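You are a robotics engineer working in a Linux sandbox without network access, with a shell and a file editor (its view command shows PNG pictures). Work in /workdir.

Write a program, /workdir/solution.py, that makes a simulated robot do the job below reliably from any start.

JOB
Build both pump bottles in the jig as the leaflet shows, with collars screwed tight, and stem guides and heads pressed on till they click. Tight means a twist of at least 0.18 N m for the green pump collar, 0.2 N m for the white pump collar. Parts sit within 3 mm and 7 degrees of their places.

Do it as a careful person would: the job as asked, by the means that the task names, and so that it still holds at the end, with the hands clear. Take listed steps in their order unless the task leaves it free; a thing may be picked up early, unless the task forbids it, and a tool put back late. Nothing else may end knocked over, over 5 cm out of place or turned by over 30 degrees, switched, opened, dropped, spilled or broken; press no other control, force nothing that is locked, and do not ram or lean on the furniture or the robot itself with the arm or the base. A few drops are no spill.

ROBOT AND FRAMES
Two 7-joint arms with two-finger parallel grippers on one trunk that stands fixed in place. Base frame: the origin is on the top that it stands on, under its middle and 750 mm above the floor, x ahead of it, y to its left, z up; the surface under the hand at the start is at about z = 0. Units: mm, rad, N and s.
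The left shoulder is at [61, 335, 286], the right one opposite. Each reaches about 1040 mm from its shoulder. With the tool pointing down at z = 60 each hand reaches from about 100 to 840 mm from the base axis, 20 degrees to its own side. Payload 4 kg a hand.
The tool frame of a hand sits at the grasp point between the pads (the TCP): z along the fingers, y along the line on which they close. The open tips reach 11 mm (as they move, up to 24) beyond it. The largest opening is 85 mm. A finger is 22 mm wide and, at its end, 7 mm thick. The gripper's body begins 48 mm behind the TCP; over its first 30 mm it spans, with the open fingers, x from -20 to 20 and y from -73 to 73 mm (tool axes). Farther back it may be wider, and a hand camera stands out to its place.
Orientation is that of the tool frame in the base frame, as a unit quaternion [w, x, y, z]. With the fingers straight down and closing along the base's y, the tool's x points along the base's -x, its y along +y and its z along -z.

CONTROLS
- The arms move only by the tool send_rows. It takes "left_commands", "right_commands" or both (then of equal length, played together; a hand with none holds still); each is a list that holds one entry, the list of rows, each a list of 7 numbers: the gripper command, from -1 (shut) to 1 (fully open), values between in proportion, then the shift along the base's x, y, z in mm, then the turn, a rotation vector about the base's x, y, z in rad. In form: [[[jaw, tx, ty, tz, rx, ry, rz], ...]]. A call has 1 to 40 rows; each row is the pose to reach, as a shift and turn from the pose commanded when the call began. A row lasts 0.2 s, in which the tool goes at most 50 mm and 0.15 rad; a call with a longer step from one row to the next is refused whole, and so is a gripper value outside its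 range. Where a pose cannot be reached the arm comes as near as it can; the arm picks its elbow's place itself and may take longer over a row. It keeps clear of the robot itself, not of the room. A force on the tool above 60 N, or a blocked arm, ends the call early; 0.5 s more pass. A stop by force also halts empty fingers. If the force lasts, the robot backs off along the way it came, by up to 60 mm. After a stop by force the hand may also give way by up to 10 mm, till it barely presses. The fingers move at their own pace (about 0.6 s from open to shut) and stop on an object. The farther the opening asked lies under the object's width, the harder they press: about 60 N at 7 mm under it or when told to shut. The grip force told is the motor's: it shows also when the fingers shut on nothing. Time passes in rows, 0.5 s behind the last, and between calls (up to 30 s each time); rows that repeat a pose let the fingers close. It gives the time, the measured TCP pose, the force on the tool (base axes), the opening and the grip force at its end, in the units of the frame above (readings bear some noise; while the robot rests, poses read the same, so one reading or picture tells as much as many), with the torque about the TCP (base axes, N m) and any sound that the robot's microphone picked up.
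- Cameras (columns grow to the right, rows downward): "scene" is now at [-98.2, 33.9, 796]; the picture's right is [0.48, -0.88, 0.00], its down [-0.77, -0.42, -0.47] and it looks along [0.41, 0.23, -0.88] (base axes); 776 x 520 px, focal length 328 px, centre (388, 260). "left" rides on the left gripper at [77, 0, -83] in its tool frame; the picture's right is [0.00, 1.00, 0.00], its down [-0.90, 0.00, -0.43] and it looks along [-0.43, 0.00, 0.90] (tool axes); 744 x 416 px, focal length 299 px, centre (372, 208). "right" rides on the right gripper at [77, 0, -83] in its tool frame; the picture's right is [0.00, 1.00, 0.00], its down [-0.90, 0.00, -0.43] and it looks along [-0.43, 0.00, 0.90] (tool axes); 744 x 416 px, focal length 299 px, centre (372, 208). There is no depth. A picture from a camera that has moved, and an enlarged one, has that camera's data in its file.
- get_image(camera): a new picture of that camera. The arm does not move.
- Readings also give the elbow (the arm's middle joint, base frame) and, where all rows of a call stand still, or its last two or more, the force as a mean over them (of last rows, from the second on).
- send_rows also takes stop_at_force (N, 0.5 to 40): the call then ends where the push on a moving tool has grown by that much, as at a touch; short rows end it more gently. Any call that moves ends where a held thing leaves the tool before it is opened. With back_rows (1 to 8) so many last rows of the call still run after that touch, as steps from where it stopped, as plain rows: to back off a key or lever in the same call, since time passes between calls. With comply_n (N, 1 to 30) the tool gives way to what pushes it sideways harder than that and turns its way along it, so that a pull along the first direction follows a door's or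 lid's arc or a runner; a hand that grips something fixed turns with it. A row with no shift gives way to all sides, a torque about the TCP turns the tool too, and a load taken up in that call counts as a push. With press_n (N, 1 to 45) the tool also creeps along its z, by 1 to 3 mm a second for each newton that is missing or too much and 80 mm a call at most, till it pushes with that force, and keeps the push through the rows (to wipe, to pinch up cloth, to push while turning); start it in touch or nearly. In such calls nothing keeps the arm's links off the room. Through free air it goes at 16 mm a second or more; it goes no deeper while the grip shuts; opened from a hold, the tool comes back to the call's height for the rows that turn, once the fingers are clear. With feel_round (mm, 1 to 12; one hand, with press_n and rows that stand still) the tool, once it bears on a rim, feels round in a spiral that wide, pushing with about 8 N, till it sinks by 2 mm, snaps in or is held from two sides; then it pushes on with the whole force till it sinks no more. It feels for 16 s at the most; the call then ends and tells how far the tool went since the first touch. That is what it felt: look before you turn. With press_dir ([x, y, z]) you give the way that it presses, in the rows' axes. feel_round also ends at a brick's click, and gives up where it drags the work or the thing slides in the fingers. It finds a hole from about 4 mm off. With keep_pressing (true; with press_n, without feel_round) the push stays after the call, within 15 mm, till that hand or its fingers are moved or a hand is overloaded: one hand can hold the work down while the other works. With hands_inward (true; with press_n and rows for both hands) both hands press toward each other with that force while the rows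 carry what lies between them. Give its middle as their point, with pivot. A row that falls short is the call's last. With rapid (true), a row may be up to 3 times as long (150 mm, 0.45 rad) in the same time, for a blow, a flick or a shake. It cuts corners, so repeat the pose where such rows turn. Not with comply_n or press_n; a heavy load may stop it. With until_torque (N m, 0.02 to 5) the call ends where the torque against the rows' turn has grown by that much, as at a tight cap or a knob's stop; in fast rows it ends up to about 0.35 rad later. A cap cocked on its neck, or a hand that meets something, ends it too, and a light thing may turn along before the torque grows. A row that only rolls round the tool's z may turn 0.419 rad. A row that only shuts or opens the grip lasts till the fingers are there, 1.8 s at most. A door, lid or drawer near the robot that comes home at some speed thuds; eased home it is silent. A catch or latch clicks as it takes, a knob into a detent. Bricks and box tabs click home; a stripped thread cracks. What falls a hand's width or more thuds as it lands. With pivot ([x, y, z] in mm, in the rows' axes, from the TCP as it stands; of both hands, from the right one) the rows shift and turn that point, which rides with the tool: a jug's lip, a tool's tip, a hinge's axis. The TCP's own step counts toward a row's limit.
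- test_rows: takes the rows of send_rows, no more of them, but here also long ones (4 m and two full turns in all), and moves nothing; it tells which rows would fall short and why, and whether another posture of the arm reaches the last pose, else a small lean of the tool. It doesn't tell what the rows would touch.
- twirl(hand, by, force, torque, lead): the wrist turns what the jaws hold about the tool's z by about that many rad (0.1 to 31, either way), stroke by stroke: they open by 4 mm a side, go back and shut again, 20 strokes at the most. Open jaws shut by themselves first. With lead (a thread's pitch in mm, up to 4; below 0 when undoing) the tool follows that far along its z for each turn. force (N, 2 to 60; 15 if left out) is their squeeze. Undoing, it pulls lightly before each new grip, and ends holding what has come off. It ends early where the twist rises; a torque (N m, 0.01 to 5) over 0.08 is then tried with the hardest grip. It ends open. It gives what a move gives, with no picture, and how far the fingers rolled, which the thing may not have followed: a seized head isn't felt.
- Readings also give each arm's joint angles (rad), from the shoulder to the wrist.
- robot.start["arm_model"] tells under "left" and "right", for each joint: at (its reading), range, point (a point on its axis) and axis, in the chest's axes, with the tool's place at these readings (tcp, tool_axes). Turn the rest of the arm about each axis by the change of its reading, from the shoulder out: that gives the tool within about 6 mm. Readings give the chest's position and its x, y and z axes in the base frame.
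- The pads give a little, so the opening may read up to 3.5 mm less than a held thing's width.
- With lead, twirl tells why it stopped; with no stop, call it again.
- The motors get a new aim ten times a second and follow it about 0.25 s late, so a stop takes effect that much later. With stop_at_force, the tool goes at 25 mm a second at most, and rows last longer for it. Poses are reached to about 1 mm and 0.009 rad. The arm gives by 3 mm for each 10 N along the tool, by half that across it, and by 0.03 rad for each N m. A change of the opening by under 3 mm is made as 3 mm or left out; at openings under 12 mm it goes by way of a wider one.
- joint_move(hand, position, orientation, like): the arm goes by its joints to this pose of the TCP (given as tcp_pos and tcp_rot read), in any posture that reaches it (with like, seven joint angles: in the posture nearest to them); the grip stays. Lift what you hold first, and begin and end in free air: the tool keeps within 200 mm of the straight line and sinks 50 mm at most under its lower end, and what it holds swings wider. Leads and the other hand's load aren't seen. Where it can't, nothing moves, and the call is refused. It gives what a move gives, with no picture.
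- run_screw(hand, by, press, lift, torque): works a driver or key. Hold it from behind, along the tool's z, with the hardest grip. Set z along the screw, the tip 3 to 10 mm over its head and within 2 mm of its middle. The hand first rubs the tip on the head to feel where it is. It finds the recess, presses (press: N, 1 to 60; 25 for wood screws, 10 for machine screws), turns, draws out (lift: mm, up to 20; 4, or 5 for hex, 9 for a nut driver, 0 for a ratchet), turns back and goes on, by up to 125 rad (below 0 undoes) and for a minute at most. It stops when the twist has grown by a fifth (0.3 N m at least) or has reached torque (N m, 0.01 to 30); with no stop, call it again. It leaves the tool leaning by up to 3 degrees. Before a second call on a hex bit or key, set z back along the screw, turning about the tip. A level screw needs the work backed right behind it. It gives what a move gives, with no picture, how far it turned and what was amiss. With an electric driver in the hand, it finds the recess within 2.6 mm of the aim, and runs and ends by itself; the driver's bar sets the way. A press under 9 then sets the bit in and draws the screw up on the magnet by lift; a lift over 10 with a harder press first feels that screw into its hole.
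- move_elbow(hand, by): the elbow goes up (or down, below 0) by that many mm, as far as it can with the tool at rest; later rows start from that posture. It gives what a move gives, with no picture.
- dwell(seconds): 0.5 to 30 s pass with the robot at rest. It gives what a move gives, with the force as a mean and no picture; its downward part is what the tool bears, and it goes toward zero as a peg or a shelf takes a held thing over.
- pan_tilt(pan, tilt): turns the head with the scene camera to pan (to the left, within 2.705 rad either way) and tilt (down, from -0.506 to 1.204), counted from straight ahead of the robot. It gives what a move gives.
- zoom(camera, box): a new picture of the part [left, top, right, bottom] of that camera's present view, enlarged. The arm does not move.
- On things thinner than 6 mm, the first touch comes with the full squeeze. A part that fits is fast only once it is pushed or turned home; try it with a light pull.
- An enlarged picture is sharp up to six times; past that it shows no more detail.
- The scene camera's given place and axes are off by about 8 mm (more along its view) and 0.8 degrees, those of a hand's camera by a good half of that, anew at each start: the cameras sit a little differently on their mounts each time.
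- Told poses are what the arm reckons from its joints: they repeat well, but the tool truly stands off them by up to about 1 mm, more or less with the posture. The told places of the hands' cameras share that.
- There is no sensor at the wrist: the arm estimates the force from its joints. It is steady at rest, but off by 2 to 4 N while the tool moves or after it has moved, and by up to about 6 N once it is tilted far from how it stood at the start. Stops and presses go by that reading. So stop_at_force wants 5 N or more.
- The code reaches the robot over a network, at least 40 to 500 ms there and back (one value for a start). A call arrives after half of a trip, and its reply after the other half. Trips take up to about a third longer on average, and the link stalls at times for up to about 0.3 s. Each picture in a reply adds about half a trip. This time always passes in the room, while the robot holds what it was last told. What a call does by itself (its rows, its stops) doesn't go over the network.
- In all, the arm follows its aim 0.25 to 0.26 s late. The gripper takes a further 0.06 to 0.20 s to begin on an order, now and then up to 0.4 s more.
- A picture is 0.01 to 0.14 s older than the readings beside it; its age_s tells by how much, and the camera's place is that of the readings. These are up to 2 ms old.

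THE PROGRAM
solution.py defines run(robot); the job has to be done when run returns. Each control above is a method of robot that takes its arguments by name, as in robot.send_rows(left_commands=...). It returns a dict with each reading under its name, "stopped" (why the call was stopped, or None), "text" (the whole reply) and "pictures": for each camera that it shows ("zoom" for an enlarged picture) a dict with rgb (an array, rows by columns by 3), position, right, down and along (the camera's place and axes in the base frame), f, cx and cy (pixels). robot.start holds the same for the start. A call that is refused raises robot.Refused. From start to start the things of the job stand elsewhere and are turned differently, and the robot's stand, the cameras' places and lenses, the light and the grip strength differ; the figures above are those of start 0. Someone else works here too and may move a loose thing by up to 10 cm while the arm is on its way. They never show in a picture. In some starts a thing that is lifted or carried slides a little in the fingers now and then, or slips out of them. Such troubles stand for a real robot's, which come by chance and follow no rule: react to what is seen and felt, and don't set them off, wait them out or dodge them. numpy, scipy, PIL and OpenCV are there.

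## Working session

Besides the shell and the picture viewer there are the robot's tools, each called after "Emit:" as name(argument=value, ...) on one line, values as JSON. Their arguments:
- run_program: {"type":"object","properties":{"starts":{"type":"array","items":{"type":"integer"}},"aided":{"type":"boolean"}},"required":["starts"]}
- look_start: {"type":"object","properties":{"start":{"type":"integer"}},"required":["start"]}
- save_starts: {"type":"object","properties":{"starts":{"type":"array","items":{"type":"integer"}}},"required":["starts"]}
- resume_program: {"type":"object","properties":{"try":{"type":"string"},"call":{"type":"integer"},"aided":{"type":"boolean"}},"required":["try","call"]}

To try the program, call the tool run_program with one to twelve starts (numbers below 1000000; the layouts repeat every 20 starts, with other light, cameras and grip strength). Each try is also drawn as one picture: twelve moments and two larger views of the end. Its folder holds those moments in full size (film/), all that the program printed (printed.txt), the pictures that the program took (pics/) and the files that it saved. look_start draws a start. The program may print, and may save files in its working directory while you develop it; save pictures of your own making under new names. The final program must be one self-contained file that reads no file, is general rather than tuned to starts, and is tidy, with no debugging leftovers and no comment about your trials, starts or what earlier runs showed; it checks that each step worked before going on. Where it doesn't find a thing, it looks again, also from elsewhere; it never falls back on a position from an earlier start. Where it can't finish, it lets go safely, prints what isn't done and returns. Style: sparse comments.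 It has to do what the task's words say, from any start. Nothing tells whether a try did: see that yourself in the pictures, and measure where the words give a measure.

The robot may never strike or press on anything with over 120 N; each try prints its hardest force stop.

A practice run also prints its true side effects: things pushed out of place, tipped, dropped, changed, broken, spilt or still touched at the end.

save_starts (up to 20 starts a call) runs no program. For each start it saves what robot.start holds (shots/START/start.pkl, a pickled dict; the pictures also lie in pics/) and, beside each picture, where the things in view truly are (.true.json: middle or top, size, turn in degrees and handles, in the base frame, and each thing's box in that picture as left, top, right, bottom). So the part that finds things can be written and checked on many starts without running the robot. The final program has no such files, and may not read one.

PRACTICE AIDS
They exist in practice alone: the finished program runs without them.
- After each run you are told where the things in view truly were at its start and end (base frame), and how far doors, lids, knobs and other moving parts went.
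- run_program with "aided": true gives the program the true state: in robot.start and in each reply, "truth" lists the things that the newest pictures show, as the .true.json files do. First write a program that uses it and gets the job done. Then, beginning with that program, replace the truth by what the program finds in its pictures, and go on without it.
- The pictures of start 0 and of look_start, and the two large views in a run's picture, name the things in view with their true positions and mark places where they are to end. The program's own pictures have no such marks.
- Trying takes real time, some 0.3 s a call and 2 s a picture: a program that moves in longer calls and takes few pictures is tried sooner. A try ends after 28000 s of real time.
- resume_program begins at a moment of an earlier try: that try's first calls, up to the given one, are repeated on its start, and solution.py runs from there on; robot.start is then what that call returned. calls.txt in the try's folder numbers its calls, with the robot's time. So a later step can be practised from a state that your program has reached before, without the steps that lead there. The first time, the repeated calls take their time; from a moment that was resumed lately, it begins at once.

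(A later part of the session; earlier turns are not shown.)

Emit:
run_program(starts=[240,241,243,244,245,247,249,251,252,255,257,259], aided=true)

```text
start 240: the program ran to its end; ended at 713 s after 275 calls; force stops 0; side effects: none; picture: runs/031_start240/film.png
truly, at the start (base frame, mm): empty blue bottle middle [312.0, 334.0, 61.0], turned 77.0 degrees; pump chamber middle [323.0, 485.0, 78.0], turned 0.0 degrees; pump spring middle [273.0, 36.0, 21.0], turned 19.0 degrees; pump piston middle [216.0, 50.0, 33.0], turned 152.0 degrees; pump chamber middle [323.0, 415.0, 78.0], turned 0.0 degrees; pump spring middle [226.0, -14.0, 15.0], turned -84.0 degrees; pump piston middle [131.0, 119.0, 33.0], turned -24.0 degrees; green pump collar middle [312.0, -25.0, 9.0], turned 109.0 degrees; green stem guide middle [306.0, 98.0, 12.0], turned 3.0 degrees; green spout head middle [348.0, 52.0, 23.0], turned -87.0 degrees; white pump collar middle [266.0, 96.0, 15.0], turned 3.0 degrees; white stem guide middle [215.0, 110.0, 12.0], turned 175.0 degrees; white spout head middle [345.0, 112.0, 23.0], turned -87.0 degrees; pump leaflet middle [504.0, 186.0, 133.0], turned -87.0 degrees; green pump head middle [667.0, 449.0, 160.0], slid to -0.0 (shut 0.0, open 11.0); pump parts board middle [247.0, 70.0, 10.0], turned -87.0 degrees
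truly, at the end (base frame, mm): empty blue bottle middle [177.0, 298.0, 69.0], turned 106.0 degrees; pump chamber middle [178.0, 203.0, 80.0], turned 45.0 degrees; pump spring middle [273.0, 38.0, 21.0], turned 18.0 degrees; pump piston middle [216.0, 50.0, 33.0], turned 152.0 degrees; empty brown bottle middle [178.0, 204.0, 69.0], turned 145.0 degrees; pump chamber middle [178.0, 298.0, 80.0], turned 30.0 degrees; pump spring middle [226.0, -13.0, 15.0], turned -83.0 degrees; pump piston middle [131.0, 119.0, 33.0], turned -24.0 degrees; green pump collar middle [312.0, -25.0, 9.0], turned 109.0 degrees; green stem guide middle [306.0, 98.0, 12.0], turned 3.0 degrees; green spout head middle [349.0, 52.0, 23.0], turned -87.0 degrees; white pump collar middle [266.0, 96.0, 15.0], turned 3.0 degrees; white stem guide middle [215.0, 111.0, 12.0], turned 175.0 degrees; white spout head middle [346.0, 112.0, 23.0], turned -87.0 degrees
truly, parts that move: green pump head slides from 0 (shut) to 11 (open) mm: -0 at the start, -0 to -0 on the way, -0 at the end; pink spray button slides from 0 (shut) to 6 (open) mm: -0 at the start, -0 to -0 on the way, -0 at the end; black spray button slides from 0 (shut) to 6 (open) mm: -0 at the start, -0 to -0 on the way, -0 at the end
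Not done on the brown bottle: ball, spring, piston, collar, guide, head, tightening the collar.
[276 713s] cpu 116

start 241: the program ran to its end; ended at 823 s after 297 calls; force stops 0; side effects: none; picture: runs/031_start241/film.png
truly, at the start (base frame, mm): empty blue bottle middle [323.0, 394.0, 67.0], turned -155.0 degrees; pump chamber middle [438.0, 467.0, 78.0], turned -3.0 degrees; valve ball middle [240.0, 88.0, 17.0], turned -1.0 degrees; pump spring middle [280.0, 28.0, 21.0], turned -1.0 degrees; pump piston middle [363.0, 4.0, 33.0], turned 42.0 degrees; empty brown bottle middle [354.0, 500.0, 67.0], turned 81.0 degrees; pump chamber middle [435.0, 397.0, 78.0], turned -3.0 degrees; valve ball middle [240.0, 28.0, 17.0], turned -1.0 degrees; pump spring middle [320.0, -15.0, 7.0], turned 179.0 degrees; pump piston middle [346.0, 48.0, 33.0], turned -108.0 degrees; green pump collar middle [260.0, -10.0, 13.0], turned -82.0 degrees; green stem guide middle [255.0, 122.0, 12.0], turned 11.0 degrees; green spout head middle [433.0, -32.0, 11.0], turned 42.0 degrees; white pump collar middle [360.0, 87.0, 15.0], turned -1.0 degrees; white stem guide middle [400.0, 27.0, 12.0], turned -1.0 degrees; white spout head middle [429.0, 115.0, 17.0], turned -167.0 degrees
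truly, at the end (base frame, mm): empty blue bottle middle [278.0, 297.0, 69.0], turned -170.0 degrees; pump chamber middle [279.0, 296.0, 80.0], turned -32.0 degrees; pump spring middle [280.0, 28.0, 21.0], turned -1.0 degrees; pump piston middle [363.0, 4.0, 33.0], turned 42.0 degrees; empty brown bottle middle [277.0, 202.0, 69.0], turned 51.0 degrees; pump chamber middle [316.0, 350.0, 9.0], turned -92.0 degrees; pump piston middle [346.0, 48.0, 33.0], turned -108.0 degrees; green pump collar middle [260.0, -10.0, 13.0], turned -82.0 degrees; green stem guide middle [255.0, 122.0, 12.0], turned 11.0 degrees; green spout head middle [433.0, -32.0, 11.0], turned 42.0 degrees; white pump collar middle [360.0, 87.0, 15.0], turned -1.0 degrees; white stem guide middle [400.0, 27.0, 12.0], turned -1.0 degrees; white spout head middle [429.0, 115.0, 17.0], turned -167.0 degrees
Not done on the brown bottle: chamber, ball, spring, piston, collar, guide, head, tightening the collar.
[298 823s] cpu 241

start 243: the program ran to its end; ended at 1641 s after 706 calls; force stops 0; side effects: none; picture: runs/031_start243/film.png
truly, at the start (base frame, mm): empty blue bottle middle [405.0, 377.0, 61.0], turned -163.0 degrees; pump chamber middle [373.0, 535.0, 78.0], turned 0.0 degrees; pump spring middle [236.0, 187.0, 7.0], turned 0.0 degrees; pump piston middle [360.0, 101.0, 33.0], turned 83.0 degrees; empty brown bottle middle [257.0, 508.0, 67.0], turned 17.0 degrees; pump chamber middle [373.0, 465.0, 78.0], turned 0.0 degrees; pump spring middle [261.0, 113.0, 21.0], turned 76.0 degrees; pump piston middle [189.0, 39.0, 27.0], turned 24.0 degrees; green pump collar middle [322.0, 75.0, 15.0], turned 0.0 degrees; green stem guide middle [362.0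, 135.0, 12.0], turned 0.0 degrees; green spout head middle [238.0, 14.0, 11.0], turned 95.0 degrees; white pump collar middle [322.0, 135.0, 15.0], turned 0.0 degrees; white stem guide middle [326.0, 33.0, 6.0], turned -82.0 degrees; white spout head middle [404.0, 168.0, 11.0], turned 89.0 degrees; green pump head middle [731.0, 506.0, 160.0], slid to -0.0 (shut 0.0, open 11.0); green pump swivel middle [732.0, 504.0, 136.0], turned to 0.0 degrees (shut 0.0, open 90.0)
truly, at the end (base frame, mm): empty blue bottle middle [229.0, 348.0, 69.0], turned -135.0 degrees; pump chamber middle [228.0, 253.0, 79.0], turned -43.0 degrees; pump piston middle [228.0, 347.0, 140.0], turned 70.0 degrees; empty brown bottle middle [228.0, 253.0, 69.0], turned -29.0 degrees; pump chamber middle [228.0, 348.0, 79.0], turned -10.0 degrees; green pump collar middle [229.0, 348.0, 124.0], turned 148.0 degrees; green stem guide middle [228.0, 348.0, 140.0], turned 0.0 degrees; green spout head middle [228.0, 360.0, 170.0], turned -90.0 degrees; white pump collar middle [228.0, 253.0, 124.0], turned 130.0 degrees; white stem guide middle [228.0, 253.0, 140.0], turned -101.0 degrees; white spout head middle [228.0, 265.0, 170.0], turned -90.0 degrees
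truly, parts that move: green pump head slides from 0 (shut) to 11 (open) mm: -0 at the start, -0 to -0 on the way, -0 at the end; green pump swivel turns from 0 (shut) to 90 (open) degrees: 0 at the start, 0 to 0 on the way, 0 at the end; black spray button slides from 0 (shut) to 6 (open) mm: -0 at the start, -0 to -0 on the way, -0 at the end
Both pumps are built.
[707 1641s] cpu 230

start 244: the program ran to its end; ended at 1041 s after 399 calls; force stops 0; side effects: none; picture: runs/031_start244/film.png
truly, at the start (base frame, mm): empty blue bottle middle [230.0, 406.0, 67.0], turned -128.0 degrees; pump chamber middle [406.0, 486.0, 78.0], turned 2.0 degrees; valve ball middle [252.0, 85.0, 17.0], turned 0.0 degrees; pump spring middle [327.0, 49.0, 21.0], turned -125.0 degrees; pump piston middle [344.0, -21.0, 27.0], turned 175.0 degrees; empty brown bottle middle [338.0, 513.0, 67.0], turned 85.0 degrees; pump chamber middle [409.0, 417.0, 78.0], turned 2.0 degrees; valve ball middle [252.0, 25.0, 17.0], turned 0.0 degrees; pump spring middle [395.0, 38.0, 21.0], turned -92.0 degrees; pump piston middle [249.0, 115.0, 33.0], turned -92.0 degrees; green pump collar middle [300.0, 129.0, 13.0], turned -173.0 degrees; green stem guide middle [371.0, 114.0, 12.0], turned 86.0 degrees; green spout head middle [452.0, 37.0, 23.0], turned -90.0 degrees; white pump collar middle [308.0, -7.0, 14.0], turned 2.0 degrees; white stem guide middle [395.0, -18.0, 6.0], turned 32.0 degrees; white spout head middle [452.0, 97.0, 23.0], turned -90.0 degrees
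truly, at the end (base frame, mm): empty blue bottle middle [278.0, 297.0, 69.0], turned 90.0 degrees; pump chamber middle [279.0, 203.0, 80.0], turned -42.0 degrees; pump spring middle [328.0, 49.0, 21.0], turned -125.0 degrees; pump piston middle [344.0, -21.0, 27.0], turned 175.0 degrees; empty brown bottle middle [278.0, 203.0, 69.0], turned 10.0 degrees; pump chamber middle [278.0, 297.0, 80.0], turned 3.0 degrees; pump spring middle [396.0, 38.0, 21.0], turned -92.0 degrees; pump piston middle [234.0, 151.0, 6.0], turned 60.0 degrees; green pump collar middle [439.0, 209.0, 9.0], turned 159.0 degrees; green stem guide middle [372.0, 114.0, 12.0], turned 86.0 degrees; green spout head middle [453.0, 37.0, 23.0], turned -90.0 degrees; white pump collar middle [308.0, -7.0, 14.0], turned 2.0 degrees; white stem guide middle [395.0, -18.0, 6.0], turned 32.0 degrees; white spout head middle [453.0, 97.0, 23.0], turned -90.0 degrees
Not done on the brown bottle: ball, spring, piston, collar, guide, head, tightening the collar.
[400 1041s] cpu 138

start 245: the program ran to its end; ended at 524 s after 173 calls; force stops 0; side effects: none; picture: runs/031_start245/film.png
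truly, at the start (base frame, mm): empty blue bottle middle [169.0, 313.0, 65.0], turned 175.0 degrees; pump chamber middle [365.0, 385.0, 78.0], turned 5.0 degrees; pump spring middle [237.0, -114.0, 15.0], turned 134.0 degrees; pump piston middle [221.0, -31.0, 33.0], turned 98.0 degrees; empty brown bottle middle [207.0, 398.0, 67.0], turned 91.0 degrees; pump chamber middle [371.0, 315.0, 78.0], turned 5.0 degrees; pump spring middle [244.0, 20.0, 21.0], turned 53.0 degrees; pump piston middle [257.0, -27.0, 33.0], turned 29.0 degrees; green pump collar middle [397.0, -122.0, 9.0], turned -145.0 degrees; green stem guide middle [357.0, -10.0, 12.0], turned -4.0 degrees; green spout head middle [393.0, -61.0, 23.0], turned -94.0 degrees; white pump collar middle [317.0, -8.0, 15.0], turned -4.0 degrees; white stem guide middle [310.0, -46.0, 12.0], turned -94.0 degrees; white spout head middle [397.0, -1.0, 23.0], turned -94.0 degrees; dust cap middle [655.0, 451.0, 108.0], turned -82.0 degrees; white spray button middle [655.0, 451.0, 109.0], slid to -0.0 (shut 0.0, open 6.0)
truly, at the end (base frame, mm): empty blue bottle middle [229.0, 197.0, 69.0], turned 174.0 degrees; pump chamber middle [365.0, 385.0, 78.0], turned 5.0 degrees; pump spring middle [237.0, -114.0, 15.0], turned 134.0 degrees; pump piston middle [221.0, -31.0, 33.0], turned 98.0 degrees; pump chamber middle [371.0, 315.0, 78.0], turned 5.0 degrees; pump spring middle [244.0, 20.0, 21.0], turned 53.0 degrees; pump piston middle [257.0, -27.0, 33.0], turned 29.0 degrees; green pump collar middle [397.0, -122.0, 9.0], turned -145.0 degrees; green stem guide middle [357.0, -10.0, 12.0], turned -4.0 degrees; green spout head middle [393.0, -61.0, 23.0], turned -94.0 degrees; white pump collar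 middle [317.0, -8.0, 15.0], turned -4.0 degrees; white stem guide middle [310.0, -46.0, 12.0], turned -94.0 degrees; white spout head middle [397.0, -1.0, 23.0], turned -94.0 degrees
truly, parts that move: white spray button slides from 0 (shut) to 6 (open) mm: -0 at the start, -0 to -0 on the way, -0 at the end; black spray button slides from 0 (shut) to 6 (open) mm: -0 at the start, -0 to -0 on the way, -0 at the end; green pump head slides from 0 (shut) to 11 (open) mm: -0 at the start, -0 to -0 on the way, -0 at the end
[174 524s] TROUBLE 
[174 524s] cpu 179

start 247: the program ran to its end; ended at 1547 s after 691 calls; force stops 0; side effects: none; picture: runs/031_start247/film.png
truly, at the start (base frame, mm): empty blue bottle middle [199.0, 401.0, 67.0], turned -79.0 degrees; pump chamber middle [374.0, 478.0, 78.0], turned -6.0 degrees; pump spring middle [268.0, 10.0, 21.0], turned 40.0 degrees; pump piston middle [303.0, 28.0, 33.0], turned 111.0 degrees; empty brown bottle middle [245.0, 495.0, 67.0], turned 82.0 degrees; pump chamber middle [367.0, 408.0, 78.0], turned -6.0 degrees; pump spring middle [307.0, -19.0, 7.0], turned -177.0 degrees; pump piston middle [276.0, 118.0, 33.0], turned 178.0 degrees; green pump collar middle [204.0, -25.0, 9.0], turned -62.0 degrees; green stem guide middle [282.0, 84.0, 12.0], turned 2.0 degrees; green spout head middle [402.0, 37.0, 23.0], turned -90.0 degrees; white pump collar middle [322.0, 85.0, 15.0], turned 0.0 degrees; white stem guide middle [346.0, -7.0, 10.0], turned -92.0 degrees; white spout head middle [242.0, 91.0, 17.0], turned 89.0 degrees; pump parts board middle [302.0, 60.0, 10.0], turned -90.0 degrees; dust cap middle [345.0, -248.0, 112.0], turned 40.0 degrees
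truly, at the end (base frame, mm): empty blue bottle middle [229.0, 298.0, 69.0], turned -82.0 degrees; pump chamber middle [229.0, 204.0, 80.0], turned -112.0 degrees; pump piston middle [228.0, 297.0, 141.0], turned 83.0 degrees; empty brown bottle middle [229.0, 204.0, 69.0], turned -55.0 degrees; pump chamber middle [229.0, 298.0, 79.0], turned 22.0 degrees; pump piston middle [229.0, 204.0, 141.0], turned -83.0 degrees; green pump collar middle [229.0, 298.0, 124.0], turned 41.0 degrees; green stem guide middle [229.0, 298.0, 140.0], turned 46.0 degrees; green spout head middle [228.0, 310.0, 170.0], turned -90.0 degrees; white pump collar middle [229.0, 204.0, 124.0], turned -151.0 degrees; white stem guide middle [229.0, 204.0, 140.0], turned -51.0 degrees; white spout head middle [229.0, 216.0, 170.0], turned -90.0 degrees
truly, parts that move: black spray button slides from 0 (shut) to 6 (open) mm: -0 at the start, -0 to -0 on the way, -0 at the end; green pump head slides from 0 (shut) to 11 (open) mm: -0 at the start, -0 to -0 on the way, -0 at the end
Both pumps are built.
[692 1547s] cpu 252

start 249: the program ran to its end; ended at 717 s after 296 calls; force stops 0; side effects: white pump ball on the floor; picture: runs/031_start249/film.png
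truly, at the start (base frame, mm): empty blue bottle middle [247.0, 389.0, 67.0], turned 93.0 degrees; pump chamber middle [429.0, 489.0, 78.0], turned 1.0 degrees; valve ball middle [252.0, 85.0, 17.0], turned 0.0 degrees; pump spring middle [413.0, 74.0, 21.0], turned -19.0 degrees; pump piston middle [360.0, 127.0, 27.0], turned -153.0 degrees; empty brown bottle middle [279.0, 469.0, 67.0], turned -12.0 degrees; pump chamber middle [430.0, 419.0, 78.0], turned 1.0 degrees; valve ball middle [252.0, 25.0, 17.0], turned 0.0 degrees; pump spring middle [231.0, 59.0, 21.0], turned -47.0 degrees; pump piston middle [273.0, -13.0, 27.0], turned 150.0 degrees; green pump collar middle [372.0, 25.0, 15.0], turned 0.0 degrees; green stem guide middle [294.0, 126.0, 11.0], turned 167.0 degrees; green spout head middle [311.0, 36.0, 17.0], turned -1.0 degrees; white pump collar middle [372.0, 85.0, 15.0], turned 0.0 degrees; white stem guide middle [351.0, -26.0, 6.0], turned -101.0 degrees; white spout head middle [452.0, 97.0, 23.0], turned -90.0 degrees
truly, at the end (base frame, mm): empty blue bottle middle [279.0, 297.0, 69.0], turned 93.0 degrees; pump chamber middle [278.0, 202.0, 80.0], turned -10.0 degrees; pump spring middle [415.0, 74.0, 21.0], turned -20.0 degrees; pump piston middle [360.0, 127.0, 27.0], turned -153.0 degrees; empty brown bottle middle [278.0, 202.0, 69.0], turned -42.0 degrees; pump chamber middle [279.0, 297.0, 80.0], turned -14.0 degrees; pump spring middle [231.0, 59.0, 21.0], turned -47.0 degrees; pump piston middle [273.0, -13.0, 27.0], turned 150.0 degrees; green pump collar middle [372.0, 25.0, 15.0], turned 0.0 degrees; green stem guide middle [438.0, 211.0, 6.0], turned 166.0 degrees; green spout head middle [311.0, 36.0, 17.0], turned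 -1.0 degrees; white pump collar middle [372.0, 85.0, 15.0], turned 0.0 degrees; white stem guide middle [351.0, -26.0, 6.0], turned -101.0 degrees; white spout head middle [452.0, 97.0, 23.0], turned -90.0 degrees
Not done on the brown bottle: ball, spring, piston, collar, guide, head, tightening the collar.
[297 716s] cpu 109

start 251: the program ran to its end; ended at 1621 s after 749 calls; force stops 0; side effects: none; picture: runs/031_start251/film.png
truly, at the start (base frame, mm): empty blue bottle middle [243.0, 440.0, 67.0], turned 150.0 degrees; pump chamber middle [408.0, 491.0, 78.0], turned 3.0 degrees; valve ball middle [252.0, 85.0, 17.0], turned 0.0 degrees; pump spring middle [286.0, -12.0, 15.0], turned 102.0 degrees; pump piston middle [388.0, 0.0, 33.0], turned 147.0 degrees; empty brown bottle middle [340.0, 497.0, 67.0], turned 131.0 degrees; pump chamber middle [411.0, 421.0, 78.0], turned 3.0 degrees; valve ball middle [252.0, 25.0, 17.0], turned 0.0 degrees; pump spring middle [405.0, 139.0, 7.0], turned -1.0 degrees; pump piston middle [447.0, -25.0, 27.0], turned 7.0 degrees; green pump collar middle [302.0, 44.0, 15.0], turned -76.0 degrees; green stem guide middle [347.0, -6.0, 11.0], turned -168.0 degrees; green spout head middle [452.0, 37.0, 23.0], turned -90.0 degrees; white pump collar middle [294.0, 129.0, 13.0], turned -9.0 degrees; white stem guide middle [354.0, 127.0, 10.0], turned -87.0 degrees; white spout head middle [452.0, 97.0, 23.0], turned -90.0 degrees
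truly, at the end (base frame, mm): empty blue bottle middle [278.0, 297.0, 69.0], turned 137.0 degrees; pump chamber middle [278.0, 202.0, 79.0], turned -64.0 degrees; pump piston middle [278.0, 202.0, 140.0], turned 146.0 degrees; empty brown bottle middle [278.0, 202.0, 69.0], turned 68.0 degrees; pump chamber middle [278.0, 297.0, 79.0], turned -14.0 degrees; pump spring middle [278.0, 201.0, 104.0], turned 102.0 degrees; pump piston middle [278.0, 297.0, 140.0], turned -12.0 degrees; green pump collar middle [278.0, 297.0, 124.0], turned 29.0 degrees; green stem guide middle [278.0, 297.0, 140.0], turned 176.0 degrees; green spout head middle [278.0, 309.0, 171.0], turned -89.0 degrees; white pump collar middle [278.0, 202.0, 124.0], turned 127.0 degrees; white stem guide middle [278.0, 202.0, 140.0], turned 43.0 degrees; white spout head middle [278.0, 214.0, 170.0], turned -90.0 degrees
Both pumps are built.
[750 1621s] cpu 221

start 252: the program ran to its end; ended at 780 s after 334 calls; force stops 0; side effects: none; picture: runs/031_start252/film.png
truly, at the start (base frame, mm): empty blue bottle middle [235.0, 394.0, 67.0], turned -26.0 degrees; pump chamber middle [310.0, 471.0, 78.0], turned -5.0 degrees; pump spring middle [249.0, 63.0, 21.0], turned -125.0 degrees; pump piston middle [307.0, 16.0, 33.0], turned -52.0 degrees; empty brown bottle middle [244.0, 492.0, 67.0], turned -51.0 degrees; pump chamber middle [304.0, 401.0, 78.0], turned -5.0 degrees; pump spring middle [268.0, 138.0, 7.0], turned -8.0 degrees; pump piston middle [136.0, 128.0, 27.0], turned -18.0 degrees; green pump collar middle [245.0, -22.0, 9.0], turned 48.0 degrees; green stem guide middle [156.0, -25.0, 6.0], turned -116.0 degrees; green spout head middle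 [204.0, 47.0, 17.0], turned -71.0 degrees; white pump collar middle [309.0, 62.0, 15.0], turned -170.0 degrees; white stem guide middle [319.0, -28.0, 6.0], turned 25.0 degrees; white spout head middle [323.0, 124.0, 17.0], turned -62.0 degrees; pump leaflet middle [539.0, 121.0, 133.0], turned -76.0 degrees; green pump head middle [671.0, 441.0, 160.0], slid to -0.0 (shut 0.0, open 11.0)
truly, at the end (base frame, mm): empty blue bottle middle [178.0, 298.0, 69.0], turned 3.0 degrees; pump chamber middle [178.0, 202.0, 80.0], turned -139.0 degrees; pump spring middle [225.0, 137.0, 7.0], turned -118.0 degrees; pump piston middle [308.0, 16.0, 33.0], turned -52.0 degrees; empty brown bottle middle [177.0, 202.0, 69.0], turned -102.0 degrees; pump chamber middle [178.0, 298.0, 80.0], turned -4.0 degrees; pump spring middle [267.0, 138.0, 7.0], turned -7.0 degrees; pump piston middle [136.0, 128.0, 27.0], turned -18.0 degrees; green pump collar middle [245.0, -22.0, 9.0], turned 48.0 degrees; green stem guide middle [156.0, -25.0, 6.0], turned -116.0 degrees; green spout head middle [205.0, 48.0, 17.0], turned -71.0 degrees; white pump collar middle [310.0, 62.0, 15.0], turned -171.0 degrees; white stem guide middle [319.0, -28.0, 6.0], turned 25.0 degrees; white spout head middle [324.0, 124.0, 17.0], turned -62.0 degrees
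truly, parts that move: green pump head slides from 0 (shut) to 11 (open) mm: -0 at the start, -0 to -0 on the way, -0 at the end; black spray button slides from 0 (shut) to 6 (open) mm: -0 at the start, -0 to -0 on the way, -0 at the end; green pump swivel turns from 0 (shut) to 90 (open) degrees: 0 at the start, 0 to 0 on the way, 0 at the end; pink spray button slides from 0 (shut) to 6 (open) mm: -0 at the start, -0 to -0 on the way, -0 at the end
Not done on the brown bottle: spring, piston, collar, guide, head, tightening the collar.
[335 780s] cpu 163

start 255: the program ran to its end; ended at 754 s after 290 calls; force stops 0; side effects: none; picture: runs/031_start255/film.png
truly, at the start (base frame, mm): empty blue bottle middle [232.0, 415.0, 67.0], turned 94.0 degrees; pump chamber middle [356.0, 480.0, 78.0], turned -9.0 degrees; valve ball middle [252.0, 85.0, 17.0], turned 0.0 degrees; pump spring middle [236.0, 112.0, 21.0], turned 115.0 degrees; pump piston middle [302.0, -27.0, 27.0], turned 10.0 degrees; empty brown bottle middle [251.0, 510.0, 67.0], turned 78.0 degrees; pump chamber middle [345.0, 410.0, 78.0], turned -9.0 degrees; valve ball middle [252.0, 25.0, 17.0], turned 0.0 degrees; pump spring middle [322.0, 7.0, 21.0], turned -160.0 degrees; pump piston middle [375.0, 16.0, 33.0], turned 161.0 degrees; green pump collar middle [447.0, -22.0, 9.0], turned 155.0 degrees; green stem guide middle [412.0, 85.0, 12.0], turned 0.0 degrees; green spout head middle [452.0, 37.0, 23.0], turned -90.0 degrees; white pump collar middle [230.0, -19.0, 9.0], turned 53.0 degrees; white stem guide middle [420.0, 128.0, 10.0], turned -116.0 degrees; white spout head middle [332.0, 114.0, 17.0], turned -112.0 degrees
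truly, at the end (base frame, mm): empty blue bottle middle [278.0, 297.0, 69.0], turned 64.0 degrees; pump chamber middle [347.0, 447.0, 191.0], turned -16.0 degrees; pump spring middle [237.0, 111.0, 21.0], turned 115.0 degrees; pump piston middle [302.0, -27.0, 27.0], turned 10.0 degrees; empty brown bottle middle [277.0, 203.0, 69.0], turned 48.0 degrees; pump chamber middle [278.0, 297.0, 80.0], turned -23.0 degrees; pump spring middle [324.0, 7.0, 21.0], turned -158.0 degrees; pump piston middle [376.0, 16.0, 33.0], turned 161.0 degrees; green pump collar middle [447.0, -22.0, 9.0], turned 155.0 degrees; green stem guide middle [413.0, 85.0, 12.0], turned 0.0 degrees; green spout head middle [453.0, 37.0, 23.0], turned -90.0 degrees; white pump collar middle [230.0, -19.0, 9.0], turned 53.0 degrees; white stem guide middle [421.0, 128.0, 10.0], turned -115.0 degrees; white spout head middle [333.0, 114.0, 17.0], turned -112.0 degrees
Not done on the brown bottle: ball, spring, piston, collar, guide, head, tightening the collar.
[291 754s] cpu 146

start 257: the program ran to its end; ended at 1942 s after 805 calls; force stops 0; side effects: none; picture: runs/031_start257/film.png
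truly, at the start (base frame, mm): empty blue bottle middle [280.0, 423.0, 67.0], turned -5.0 degrees; pump chamber middle [430.0, 483.0, 78.0], turned -5.0 degrees; valve ball middle [252.0, 85.0, 17.0], turned 0.0 degrees; pump spring middle [290.0, -25.0, 15.0], turned -103.0 degrees; pump piston middle [338.0, 54.0, 33.0], turned -86.0 degrees; empty brown bottle middle [335.0, 492.0, 67.0], turned -5.0 degrees; pump chamber middle [424.0, 413.0, 78.0], turned -5.0 degrees; valve ball middle [252.0, 25.0, 17.0], turned 0.0 degrees; pump spring middle [245.0, 53.0, 21.0], turned 25.0 degrees; pump piston middle [301.0, 37.0, 33.0], turned -54.0 degrees; green pump collar middle [337.0, -25.0, 9.0], turned 174.0 degrees; green stem guide middle [373.0, 57.0, 12.0], turned 169.0 degrees; green spout head middle [452.0, 37.0, 23.0], turned -90.0 degrees; white pump collar middle [334.0, 126.0, 14.0], turned -2.0 degrees; white stem guide middle [391.0, 117.0, 12.0], turned -69.0 degrees; white spout head middle [452.0, 97.0, 23.0], turned -90.0 degrees
truly, at the end (base frame, mm): empty blue bottle middle [277.0, 298.0, 69.0], turned -36.0 degrees; pump chamber middle [276.0, 298.0, 80.0], turned -36.0 degrees; pump spring middle [437.0, 309.0, 7.0], turned -120.0 degrees; pump piston middle [338.0, 54.0, 33.0], turned -86.0 degrees; empty brown bottle middle [275.0, 203.0, 69.0], turned 18.0 degrees; pump chamber middle [264.0, 345.0, 60.0], turned -138.0 degrees; pump piston middle [302.0, 37.0, 33.0], turned -53.0 degrees; green pump collar middle [337.0, -25.0, 9.0], turned 174.0 degrees; green stem guide middle [373.0, 57.0, 12.0], turned 169.0 degrees; green spout head middle [452.0, 37.0, 23.0], turned -90.0 degrees; white pump collar middle [438.0, 210.0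, 9.0], turned -1.0 degrees; white stem guide middle [391.0, 117.0, 12.0], turned -69.0 degrees; white spout head middle [452.0, 97.0, 23.0], turned -90.0 degrees
[803 1934s]    set down spring [423.56 317.51   6.89] [423.15 317.21   6.8 ] [ 0.87 -0.5   0.  ]
[806 1942s] cpu 191

start 259: the program ran to its end; ended at 3079 s after 1071 calls; force stops 1, the hardest at 63 N; side effects: none; picture: runs/031_start259/film.png
truly, at the start (base frame, mm): empty blue bottle middle [238.0, 424.0, 67.0], turned -7.0 degrees; pump chamber middle [390.0, 478.0, 78.0], turned -7.0 degrees; valve ball middle [252.0, 85.0, 17.0], turned 0.0 degrees; pump spring middle [325.0, -14.0, 15.0], turned 59.0 degrees; pump piston middle [337.0, 127.0, 27.0], turned 39.0 degrees; empty brown bottle middle [234.0, 508.0, 67.0], turned -25.0 degrees; pump chamber middle [382.0, 408.0, 78.0], turned -7.0 degrees; valve ball middle [252.0, 25.0, 17.0], turned 0.0 degrees; pump spring middle [279.0, 69.0, 21.0], turned -128.0 degrees; pump piston middle [322.0, 58.0, 33.0], turned 148.0 degrees; green pump collar middle [372.0, 25.0, 15.0], turned 0.0 degrees; green stem guide middle [412.0, 85.0, 12.0], turned 0.0 degrees; green spout head middle [452.0, 37.0, 23.0], turned -90.0 degrees; white pump collar middle [372.0, 85.0, 15.0], turned 0.0 degrees; white stem guide middle [448.0, -23.0, 6.0], turned 114.0 degrees; white spout head middle [452.0, 97.0, 23.0], turned -90.0 degrees
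truly, at the end (base frame, mm): empty blue bottle middle [278.0, 297.0, 69.0], turned -41.0 degrees; pump chamber middle [278.0, 204.0, 79.0], turned -3.0 degrees; valve ball middle [278.0, 297.0, 89.0], turned 42.0 degrees; pump piston middle [500.0, 263.0, 6.0], turned 104.0 degrees; empty brown bottle middle [278.0, 204.0, 69.0], turned -42.0 degrees; pump chamber middle [278.0, 297.0, 79.0], turned -42.0 degrees; pump spring middle [279.0, 205.0, 104.0], turned -103.0 degrees; pump piston middle [277.0, 297.0, 140.0], turned 165.0 degrees; green pump collar middle [278.0, 297.0, 124.0], turned 150.0 degrees; green stem guide middle [278.0, 297.0, 141.0], turned 116.0 degrees; green spout head middle [279.0, 309.0, 172.0], turned -98.0 degrees; white pump collar middle [278.0, 204.0, 124.0], turned 161.0 degrees; white stem guide middle [278.0, 204.0, 140.0], turned 157.0 degrees; white spout head middle [241.0, 245.0, 43.0], turned 105.0 degrees
Not done on the brown bottle: head.
[1072 3079s] cpu 1058
```

```bash
cd /workdir; cat tmp/dr.txt | cut -c1-330; cat > tmp/d2.sh <<'E'
# bash tmp/d2.sh RUN_startN [lines] -> log after each DROP
awk -v N=${2:-14} '/PLAN/{print; next} /DROP/{n=N} n>0 && !/in hand|   gap|TROUBLE $|TEXT.*stopped in row|board \[/{print; n--}' /workdir/runs/$1/out.txt | sed 's/^\[\([0-9]*\) [0-9]*s\]/\1/; s/np.float64//g; s/array//g; s/  */ /g; s/\[ /[/g; s/ \]/]/g' | cut -c1-${3:-200}
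E
for s in 240 244 249 255; do echo == $s; bash tmp/d2.sh 031_start$s 30; done
```

```text
100 tidied 14 | boR 2.4 s0.3 | boR 2.0 s0.8 | chR 2.0 s0.5 | chR 2.7 s0.8 | baR 3.9 | baR 3.2 | spL 3.6 s0.3 | spR 0.8 | piL 2.5 s0.5 | piR 0.8 | coR 8.2 | coR 0.3 | guR 3.1 s0.2 | guR 2.3 s0.2 | heR 2.7 s0.2 | heR 0.3 287
121 tidied 1 | boL 1.2 | boL 0.4 | chL 1.1 | chL 0.9 | baL 3.3 | baR 3.8 | spR 0.6 | spR 4.9 s1.6 | piR 0.2 | piR 0.2 | coR 1.4 s0.3 ASIDE[237. -90.] | coR 1.1 s0.2 | coR 0.2 | guR 1.5 s0.2 | guR 0.9 | heL 1.7 | heL 1.1n 194
143 tidied 4 | boL 1.6 s0.3 | boL 1.0 s0.2 | chL 1.8 s0.3 | chL 1.9 | baR 4.5 | baR 3.3 | spR 0.9 s0.3 | spL 6.0 s1.1 | piR 1.4 s0.3 | piR 0.3 | coL 1.6 s0.2 | coL 0.9 s0.2 | guR 2.2 s0.2 | guR 1.0 | heL 2.0 | heL 1.3 151
105 tidied 48 | boR 2.4 s0.8 | boR 1.3 s0.5 | chR 1.5 s0.3 | chL 1.4 | baL 3.2 | baL 3.3 | spL 0.3 | spL 0.3 | piL 0.3 | piL 0.1 | coL 0.9 | coL 0.5 | guL 1.1 | guL 1.0 | heL 0.9 | heL 0.5 329
106 tidied 14 | boR 2.0 s0.5 | boL 1.0 | chL 1.0 | chL 0.9 | baL 3.4 | baR 3.9 | spR 0.2 | spR 4.5 s1.3 | piR 0.2 | piL 3.9 s1.1 | coL 1.5 s0.3 ASIDE[378. -90.] | coL 0.5 | coL 0.2 | guL 1.1 | guL 1.0 | heL 0.7 | heL 0.5 231
9 guR 4.3 s0.3 ASIDE[218. -70.] | tidied 15 | boR 1.3 s0.5 | boL 1.2 | chL 1.1 | chL 1.0 | baL 3.2 | baR 3.8 | spR 0.1 | spR 0.2 | piR 0.1 | piR 0.3 | coR 0.3 | coR 0.2 | guR 1.6 s0.2 | guR 1.0 | heR 2.9 | heR 0.3 131
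128 coR 1.8 ASIDE[438. 210.] | tidied 29 | boR 1.2 s0.5 | boL 1.4 s0.3 | chL 1.1 | chL 1.0 | baL 3.2 | baR 3.8 | spR 0.2 | spR 7.8 s1.6n | piR 0.2 | piR 4.4 s1.1 | coR 0.3 | coR 1.5 s0.3 ASIDE[218. -90.] | coR 1.0 s0.2 | guR 1.1 | guR 1.0 | heR 0.6 | heR 0.6 283
150 SHOVEr 3.7 [-1. -0.  0.  0.  0. -1.] | tidied 74 | boL 1.1 | boL 0.5 | chL 1.1 | chL 1.0 | baL 3.9 | baR 3.9 | spR 0.9 s0.3 | spL 4.3 s1.1 | piL 0.3 | piR 5.6 s1.3 | coL 1.1 | coL 1.1 ASIDE[238. -40.] | coL 0.3 | guL 1.1 | guL 1.8 s0.3 ASIDE[338. -40.] | guL 1.1 | heL 0.7 | heL 3.0 210
111 coR 2.7 s0.2 ASIDE[218. -70.] | guR 2.0 ASIDE[438. 230.] | tidied 8 | boR 1.3 s0.5 | boL 1.0 | chL 1.1 | chL 0.9 | baL 3.2 | baR 3.8 | spR 0.2 | spR 3.4 s1.3 | piR 0.2 | piR 0.2 | coR 2.6 s0.2 | coR 0.9 s0.2 | guR 2.2 s0.5 ASIDE[338. -90.] | guR 1.2 | guR 1.4 s0.2 | heR 0.5 | heR 0.3 197
132 tidied 50 | boR 2.4 s0.5 | boL 1.8 s0.3 | chL 2.3 s0.3 | chL 3.0 | baR 4.5 | baR 3.2 | spL 3.2 s0.3 | spR 6.3 s1.3 | piL 2.4 s0.5 | piR 0.8 | coR 7.3 | coR 0.3 | guL 6.5 s0.2 | guR 1.6 | heR 5.4 s0.2 | heR 1.6 ASIDE[378. -70.] | heR 0.9 s0.2 312
117 coR 2.2 ASIDE[438. 210.] | tidied 2 | boR 1.2 s0.5 | boL 1.0 | chL 1.1 | chL 0.9 | baL 3.6 | baR 3.8 | spR 0.2 | spR 0.2 | piR 0.2 | piR 0.2 | coR 0.4 | coR 0.2 | guR 1.0 | guR 0.9 | heR 0.5 | heR 0.3 242
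15 tidied 9 | boL 1.6 s0.3 | boL 0.8 | chL 1.1 | chL 0.9 | baL 3.2 | baR 3.8 | spR 0.2 | spR 0.4 | piR 0.2 | piR 0.3 | coR 2.0 | coR 0.7 | guR 1.0 | guR 1.8 s0.3 ASIDE[437. 209.] | guR 0.9 | heR 1.5 | heR 1.7 s0.2 102
== 240
49 PLAN [(2, 'ball', 0), (4, 'piston', 0), (5, 'collar', 1), (6, 'guide', 0), (7, 'head', 1)]
136 DROP ball [146.12 90.89 109.9] [-0. -0. 1.]
137 TEXT send_rows ['heard: thud']
the ball is not between the fingers
145 bore ball 0.31
153 ball [149.32 31.46 13.1] 0.0
153 ball [151.57 96.95 13.1] 0.03578062057495117
153 strays [(([163.86, 326.23, 32.]), np.float32(0.85)), (([194. , 175.41, 32.]), np.float32(0.79)), (([112.44, 113.93, -0.]), np.float32(0.79)), (([182.89, 340.6 , 32.]), np.float32(0.69)), (([91.22,
153 found ball [163.86 326.23 32.] [0. 0. 1.] 0.85
159 take ball right cost 4.6 slant 0.00 21.8 [149.39 31.57 13.1] [-0.78 0.38 0. -0. -0. 0.] 1.0
166 sight [0.2 0. 0.] 0.85 [178.29 297.56] [79]
169 felt [0. 0.] [0.97 0.39] 142.5 [-0.7 -1.3 -0.9]
173 bore ball 1.03
the ball cannot be gripped
184 ball [149.32 31.46 13.1] 0.0
184 ball [146.55 91.4 13.1] 0.0
193 ball [151.29 33.86 13.1] 0.12310352325439453
193 ball [148.14 93.67 13.1] 0.1430190086364746
193 strays [(([235.94, -13.15, -0.]), 0.9), (([207.73, 188.94, 32.]), np.float32(0.88)), (([193.76, 174.9 , 32.]), np.float32(0.84)), (([185.02, 171.66, 32.]), np.float32(0.68)), (([174.01, 171.08, 32
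193 found ball [235.94 -13.15 -0.] [0. 0. 1.] 0.9
198 take ball right cost 6.5 slant 0.00 21.8 [230.22 -13. -0.] [-5.72 0.15 -0. 0. 0. 0.] 0.53
the ball is not between the fingers
213 ball [151.94 31.16 13.1] 0.11477880477905274
213 ball [149. 91.19 13.1] 0.155251407623291
213 strays [(([226.5, -3.1, -0.]), 0.9), (([226.03, -22.6 , -0.]), 0.9), (([273. , 26.9, 6.]), 0.9), (([269.6, 121.4, 6.]), np.float32(0.55)), (([367.5, 140.9, 0.]), np.float32(0.51))]
213 found ball [226.5 -3.1 -0.] [0. 0. 1.] 0.9
the ball cannot be gripped
223 ball [151.95 32. 13.1] 0.10797395706176757
223 ball [149.25 91.56 13.1] 0.11898627281188964
223 strays [(([265.75, 117.9 , 6.]), 0.9), (([222. , -3.6, -0.]), 0.9), (([226.5, -23.1, -0.]), np.float32(0.71)), (([234. , -8.1, -0.]), np.float32(0.67)), (([344.55, 156.9 , -0.]), np.float32(0.49))
223 found ball [265.75 117.9 6.] [0. 0. 1.] 0.9
== 244
68 PLAN [(0, 'bottle', 0), (2, 'ball', 1), (3, 'spring', 1), (4, 'piston', 1), (5, 'collar', 0), (6, 'guide', 0), (7, 'head', 0)]
69 DROP blue bottle [227.61 405.44 159.08] [0.01 -0. 1.]
70 TEXT send_rows ['heard: thud']
the blue bottle is not between the fingers
83 check blue bottle [0.02 -0.04 -0.26 -0. -0. 0.] 0.33
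100 found blue bottle [201.33 412.44 28.98] [-0.93 0.38 0.] 0.98
105 take blue bottle left cost 7.9 slant 2.06 71.0 [201.15 412. 29.04] [-0.21 -0.53 -0.01 -0. -0. 0.] 0.86
110 hand over blue bottle left 0.7 [349.97 33.01 347.41] [-0.22 -0.87 -0.44] [-0.06 0.66 -0.74] [5.37 1.44 131.36]
118 forces [0. -0.1 -4.8] [1. -1.2 2.1] 56.1
123 sight [-0.1 0. 0.] 1.0 [277.82 297.46] [140]
126 felt [0. 0.] [0.33 0.06] 31.8 [2.5 0.3 1.9]
128 felt [-0.66 -0.28] [-0.09 -0.65] 31.9 [1.7 -1.1 1.]
130 felt [-0.8 0.35] [-0.09 0.55] 32.1 [1.8 -0.8 1.3]
132 felt [-1.4 -0.22] [-0.79 -0.05] 32.5 [1. -1.4 0.4]
134 felt [0.56 0.49] [2.23 0.92] 31.3 [1.9 0. 1.6]
136 felt [0.35 0.42] [1.23 0.46] 31.7 [1.4 0. 2.3]
138 felt [-1.93 -1.08] [-1.17 -0.96] 32.2 [1.2 -1.7 0.4]
141 sight [0. -0.1 0.] 1.0 [277.82 297.36] [140]
144 felt [0. 0.] [0.44 0.19] 31.9 [1. -1.5 0.6]
146 felt [-0.72 -0.34] [-0.18 -0.42] 32.1 [1.6 -0.2 1.2]
148 felt [-0.82 0.21] [0.12 -0.02] 32.0 [1.6 -0.5 1.1]
150 felt [-1.48 0.03] [-0.88 -0.12] 32.1 [1.4 -1.1 0.9]
152 felt [0.5 0.8] [1.22 1.08] 31.7 [2.7 -0.9 1.3]
154 felt [-0.79 1.] [-0.46 0.99] 32.1 [1.8 -0.9 0.]
156 felt [-1.51 -1.] [-1.21 -0.37] 32.0 [1.8 -0.9 0.1]
158 felt [0.52 -0.58] [0.62 0.08] 32.0 [0.9 -0.6 1.2]
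160 felt [-0.44 -1.39] [-0.48 -0.72] 32.1 [1.6 -0.7 0.8]
162 felt [0.36 -1.19] [0.19 -0.17] 32.1 [1.4 -0.5 1.2]
164 felt [1.16 -0.77] [1.52 0.28] 31.7 [1. -0.8 0.7]
166 felt [0.41 -1.59] [0.42 -0.92] 32.2 [0.1 -0.6 0.3]
168 felt [-1.82 -1.86] [-2.08 -1.52] 32.6 [0.7 0.3 0.7]
321 DROP ball [259.65 114.67 161.] [-0. -0. 1.]
322 TEXT send_rows ['heard: thud']
the ball is not between the fingers
327 bore ball 0.38
337 gone piston [248.99 115.56 6.01]
337 ball [251.96 25.96 13.1] 0.0
337 ball [255.03 90.3 13.1] 0.03489465713500976
337 found piston [210.32 162.78 9.7] [0.87 -0.47 -0.12] 0.87
337 strays [(([259.9, 135.9, -0.]), 0.9), (([278.59, 338.31, 32.]), np.float32(0.77)), (([287.9, 338.4, 32.]), np.float32(0.75)), (([208.79, 165.55, -0.]), np.float32(0.67)), (([443.63, 375.13, -0.]),
337 found ball [259.9 135.9 -0.] [0. 0. 1.] 0.9
343 take ball right cost 17.2 slant 0.80 15.8 [254.73 140.19 -0.] [-5.17 4.29 -0. 0. -0. 0.] 1.0
the ball has to be taken another way
the ball cannot be gripped
357 ball [253.22 28.48 13.1] 0.057649087905883786
357 ball [252.23 88.09 13.1] 0.08879628181457519
357 strays [(([232.23, 0.19, 6.]), 0.9), (([230.73, 123.19, 0.]), np.float32(0.85)), (([275.84, 171.32, 32.]), np.float32(0.55)), (([291.12, 173.93, 32.]), np.float32(0.5)), (([262.12, 175.69, 32.]), 
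357 found ball [232.23 0.19 6.] [0. 0. 1.] 0.9
362 take ball right cost 2.1 slant 0.00 21.8 [235.16 2.1 6.] [2.93 1.91 -0. -0. -0. 0.] 0.19
the ball is not where it was
373 ball [255.24 26.01 13.1] 0.08358492851257324
373 ball [254.14 87.16 13.1] 0.10164918899536132
373 strays [(([260.73, 137.69, -0.]), 0.9), (([230.7 , 124.19, 0.]), np.float32(0.44)), (([404.73, 40.19, 6.]), np.float32(0.44)), (([229.23, -1.81, 0.]), np.float32(0.41)), (([221.49, 91.19, 0.]), np
373 found ball [260.73 137.69 -0.] [0. 0. 1.] 0.75
378 take ball right cost 16.0 slant 0.50 13.0 [254.57 141.28 0.] [-6.16 3.59 0. 0. 0. 0.] 1.0
the ball has to be taken another way
the ball cannot be gripped
391 ball [254.8 26.58 13.1] 0.10442585945129396
391 ball [253.39 88.46 13.1] 0.09172453880310058
391 strays [(([230.57, 122.78, 0.]), 0.9), (([409.87, 27.44, 6.]), 0.9), (([208.66, 165.37, -0.]), np.float32(0.85)), (([286.21, 172.33, 32.]), np.float32(0.68)), (([462.87, 118.28, 6.]), np.float32(0
391 found ball [230.57 122.78 0.] [0. 0. 1.] 0.9
== 249
64 PLAN [(2, 'ball', 0), (6, 'guide', 0), (7, 'head', 0)]
148 DROP ball [253. 24.2 157.9] [0. 0. 1.]
149 TEXT send_rows ['heard: thud']
150 TEXT joint_move ['heard: thud, thud']
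the ball is not between the fingers
154 bore ball 0.37
162 ball [252.14 26.43 13.1] 0.0
162 ball [255.44 86.64 13.1] 0.25765915371122816
162 strays [(([275.61, 161.7 , 32.]), 0.9), (([285.2, 161.7, 32.]), 0.9), (([268.13, 173.25, 32.]), np.float32(0.73)), (([285.2, 172.1, 32.]), np.float32(0.7)), (([297.19, 232.21, 32.]), np.float32(0.
162 found ball [275.61 161.7 32.] [0. 0. 1.] 0.9
168 take ball right cost 3.9 slant 0.00 21.8 [252.83 85.23 13.1] [-0.69 0.45 -0. 0. 0. -0.] 1.0
175 sight [0. -0.7 0.] 0.89 [278.92 296.41] [81]
178 felt [0. 0.] [0.13 -0.18] 142.9 [0.1 -1.5 -0.1]
182 bore ball 1.05
187 take ball right cost 5.7 slant 0.30 21.8 [274.26 165.3 32.] [-1.35 3.6 0. 0. -0. 0.] 0.0
the ball is not where it was
192 bore ball 0.38
201 ball [254.88 31.16 13.1] 0.002756139315091646
201 ball [254.98 86.42 13.1] 0.06668133735656738
209 ball [253.94 27.02 13.1] 0.10764756202697753
209 ball [254.23 86.55 13.1] 0.08849244117736815
209 strays [(([411.98, 63.25, 6.]), np.float32(0.64)), (([307.11, 186.72, 32.]), np.float32(0.54)), (([293.96, 173.94, 32.]), np.float32(0.47)), (([309.98, 196.09, 32.]), np.float32(0.46)), (([264.97,
209 found ball [411.98 63.25 6.] [0. 0. 1.] 0.64
214 take ball right cost 7.7 slant 0.00 21.8 [414.38 70.68 6.] [2.41 7.43 -0. 0. -0. 0.] 1.0
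the ball is not between the fingers
229 ball [255.29 25.06 13.1] 0.09748759269714355
229 ball [254.96 86.5 13.1] 0.13210716247558593
229 strays [(([413.87, 63.7 , 6.]), np.float32(0.88)), (([308.06, 188.73, 32.]), np.float32(0.58)), (([279.06, 170.54, 32.]), np.float32(0.58)), (([294.04, 173.8 , 32.]), np.float32(0.49)), (([267.34,
229 found ball [413.87 63.7 6.] [0. 0. 1.] 0.73
234 take ball right cost 8.2 slant 0.00 21.8 [416.25 71.68 6.] [2.38 7.98 0. 0. -0. 0.] 0.39
the ball is not where it was
== 255
48 PLAN [(1, 'chamber', 1), (2, 'ball', 1), (3, 'spring', 0), (6, 'guide', 0)]
110 DROP chamber [347.28 447.27 160.] [-0. -0. 1.]
the chamber is not between the fingers
124 check chamber [-1.05 -0.1 -4.53 0.02 -0.04 0.] 0.59
155 take ball left cost 3.3 slant 0.00 21.8 [252.28 24.03 13.1] [-0.77 -0.66 -0. -0. -0. 0.] 1.0
161 TEXT joint_move ['heard: thud', 'stopped (left hand): the held thing left the tool; the commanded pose is now the measured one']
the left arm was stopped on its way (stopped (left hand): the held thing left the tool; the commanded pose is now the measured one)
173 ball [253.97 29.44 13.1] 0.05535669326782226
173 ball [252.8 83.9 13.1] 0.9994678725183538
173 strays [(([230.64, 104.48, 6.]), 0.9), (([241.16, 103.66, 6.]), 0.9), (([230.2, 337.2, 32.]), 0.9), (([322.25, 211.4 , 32.]), np.float32(0.86)), (([296.25, 230.29, 32.]), np.float32(0.72))]
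173 found ball [230.64 104.48 6.] [0. 0. 1.] 0.9
179 take ball right cost 3.9 slant 0.00 21.8 [252.4 85.32 13.1] [-0.68 0.26 -0. 0. 0. 0.] 1.0
186 sight [-0.1 0.1 0.] 0.81 [277.95 297.23] [80]
189 felt [0. 0.] [-0.03 0.02] 142.6 [-0.3 0.9 1.7]
193 bore ball 1.06
198 take ball right cost 9.4 slant 0.00 21.8 [234.54 110. 6.] [3.9 5.52 0. -0. 0. 0.] 0.57
the ball is not between the fingers
214 ball [253.14 27.13 13.1] 0.1646477222442627
214 ball [253.97 86.82 13.1] 0.10630931854248046
214 strays [(([226.7, -43.5, -0.]), 0.9), (([238.21, 121.26, 6.]), 0.9), (([322.48, 212.95, 32.]), 0.9), (([330.74, 5.69, 6.]), 0.9), (([306.13, 187.49, 32.]), np.float32(0.86))]
214 found ball [226.7 -43.5 -0.] [0. 0. 1.] 0.9
220 take ball left cost 4.2 slant 0.00 21.8 [227.52 -42. 0.] [0.82 1.5 0. -0. 0. 0.] 0.0
the ball is not where it was
232 ball [254.82 24.48 13.1] 0.13182740211486815
232 ball [254.28 84.46 13.1] 0.11261715888977053
232 strays [(([325.42, -2.25, 6.]), 0.9), (([237.45, 101.23, 6.]), np.float32(0.88)), (([222.57, 89.56, -0.]), np.float32(0.28)), (([385.85, -1.59, 6.]), np.float32(0.27)), (([340.7 , 89.84, 6.]), np.
232 found ball [325.42 -2.25 6.] [0. 0. 1.] 0.9
237 take ball right cost 16.4 slant 0.00 21.8 [324.01 1.17 6.] [-1.41 3.42 -0. -0. -0. 0.] 0.5
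the ball is not between the fingers
252 ball [255.67 25.21 13.1] 0.14272823333740237
252 ball [255.3 85.25 13.1] 0.041557025909423825
```

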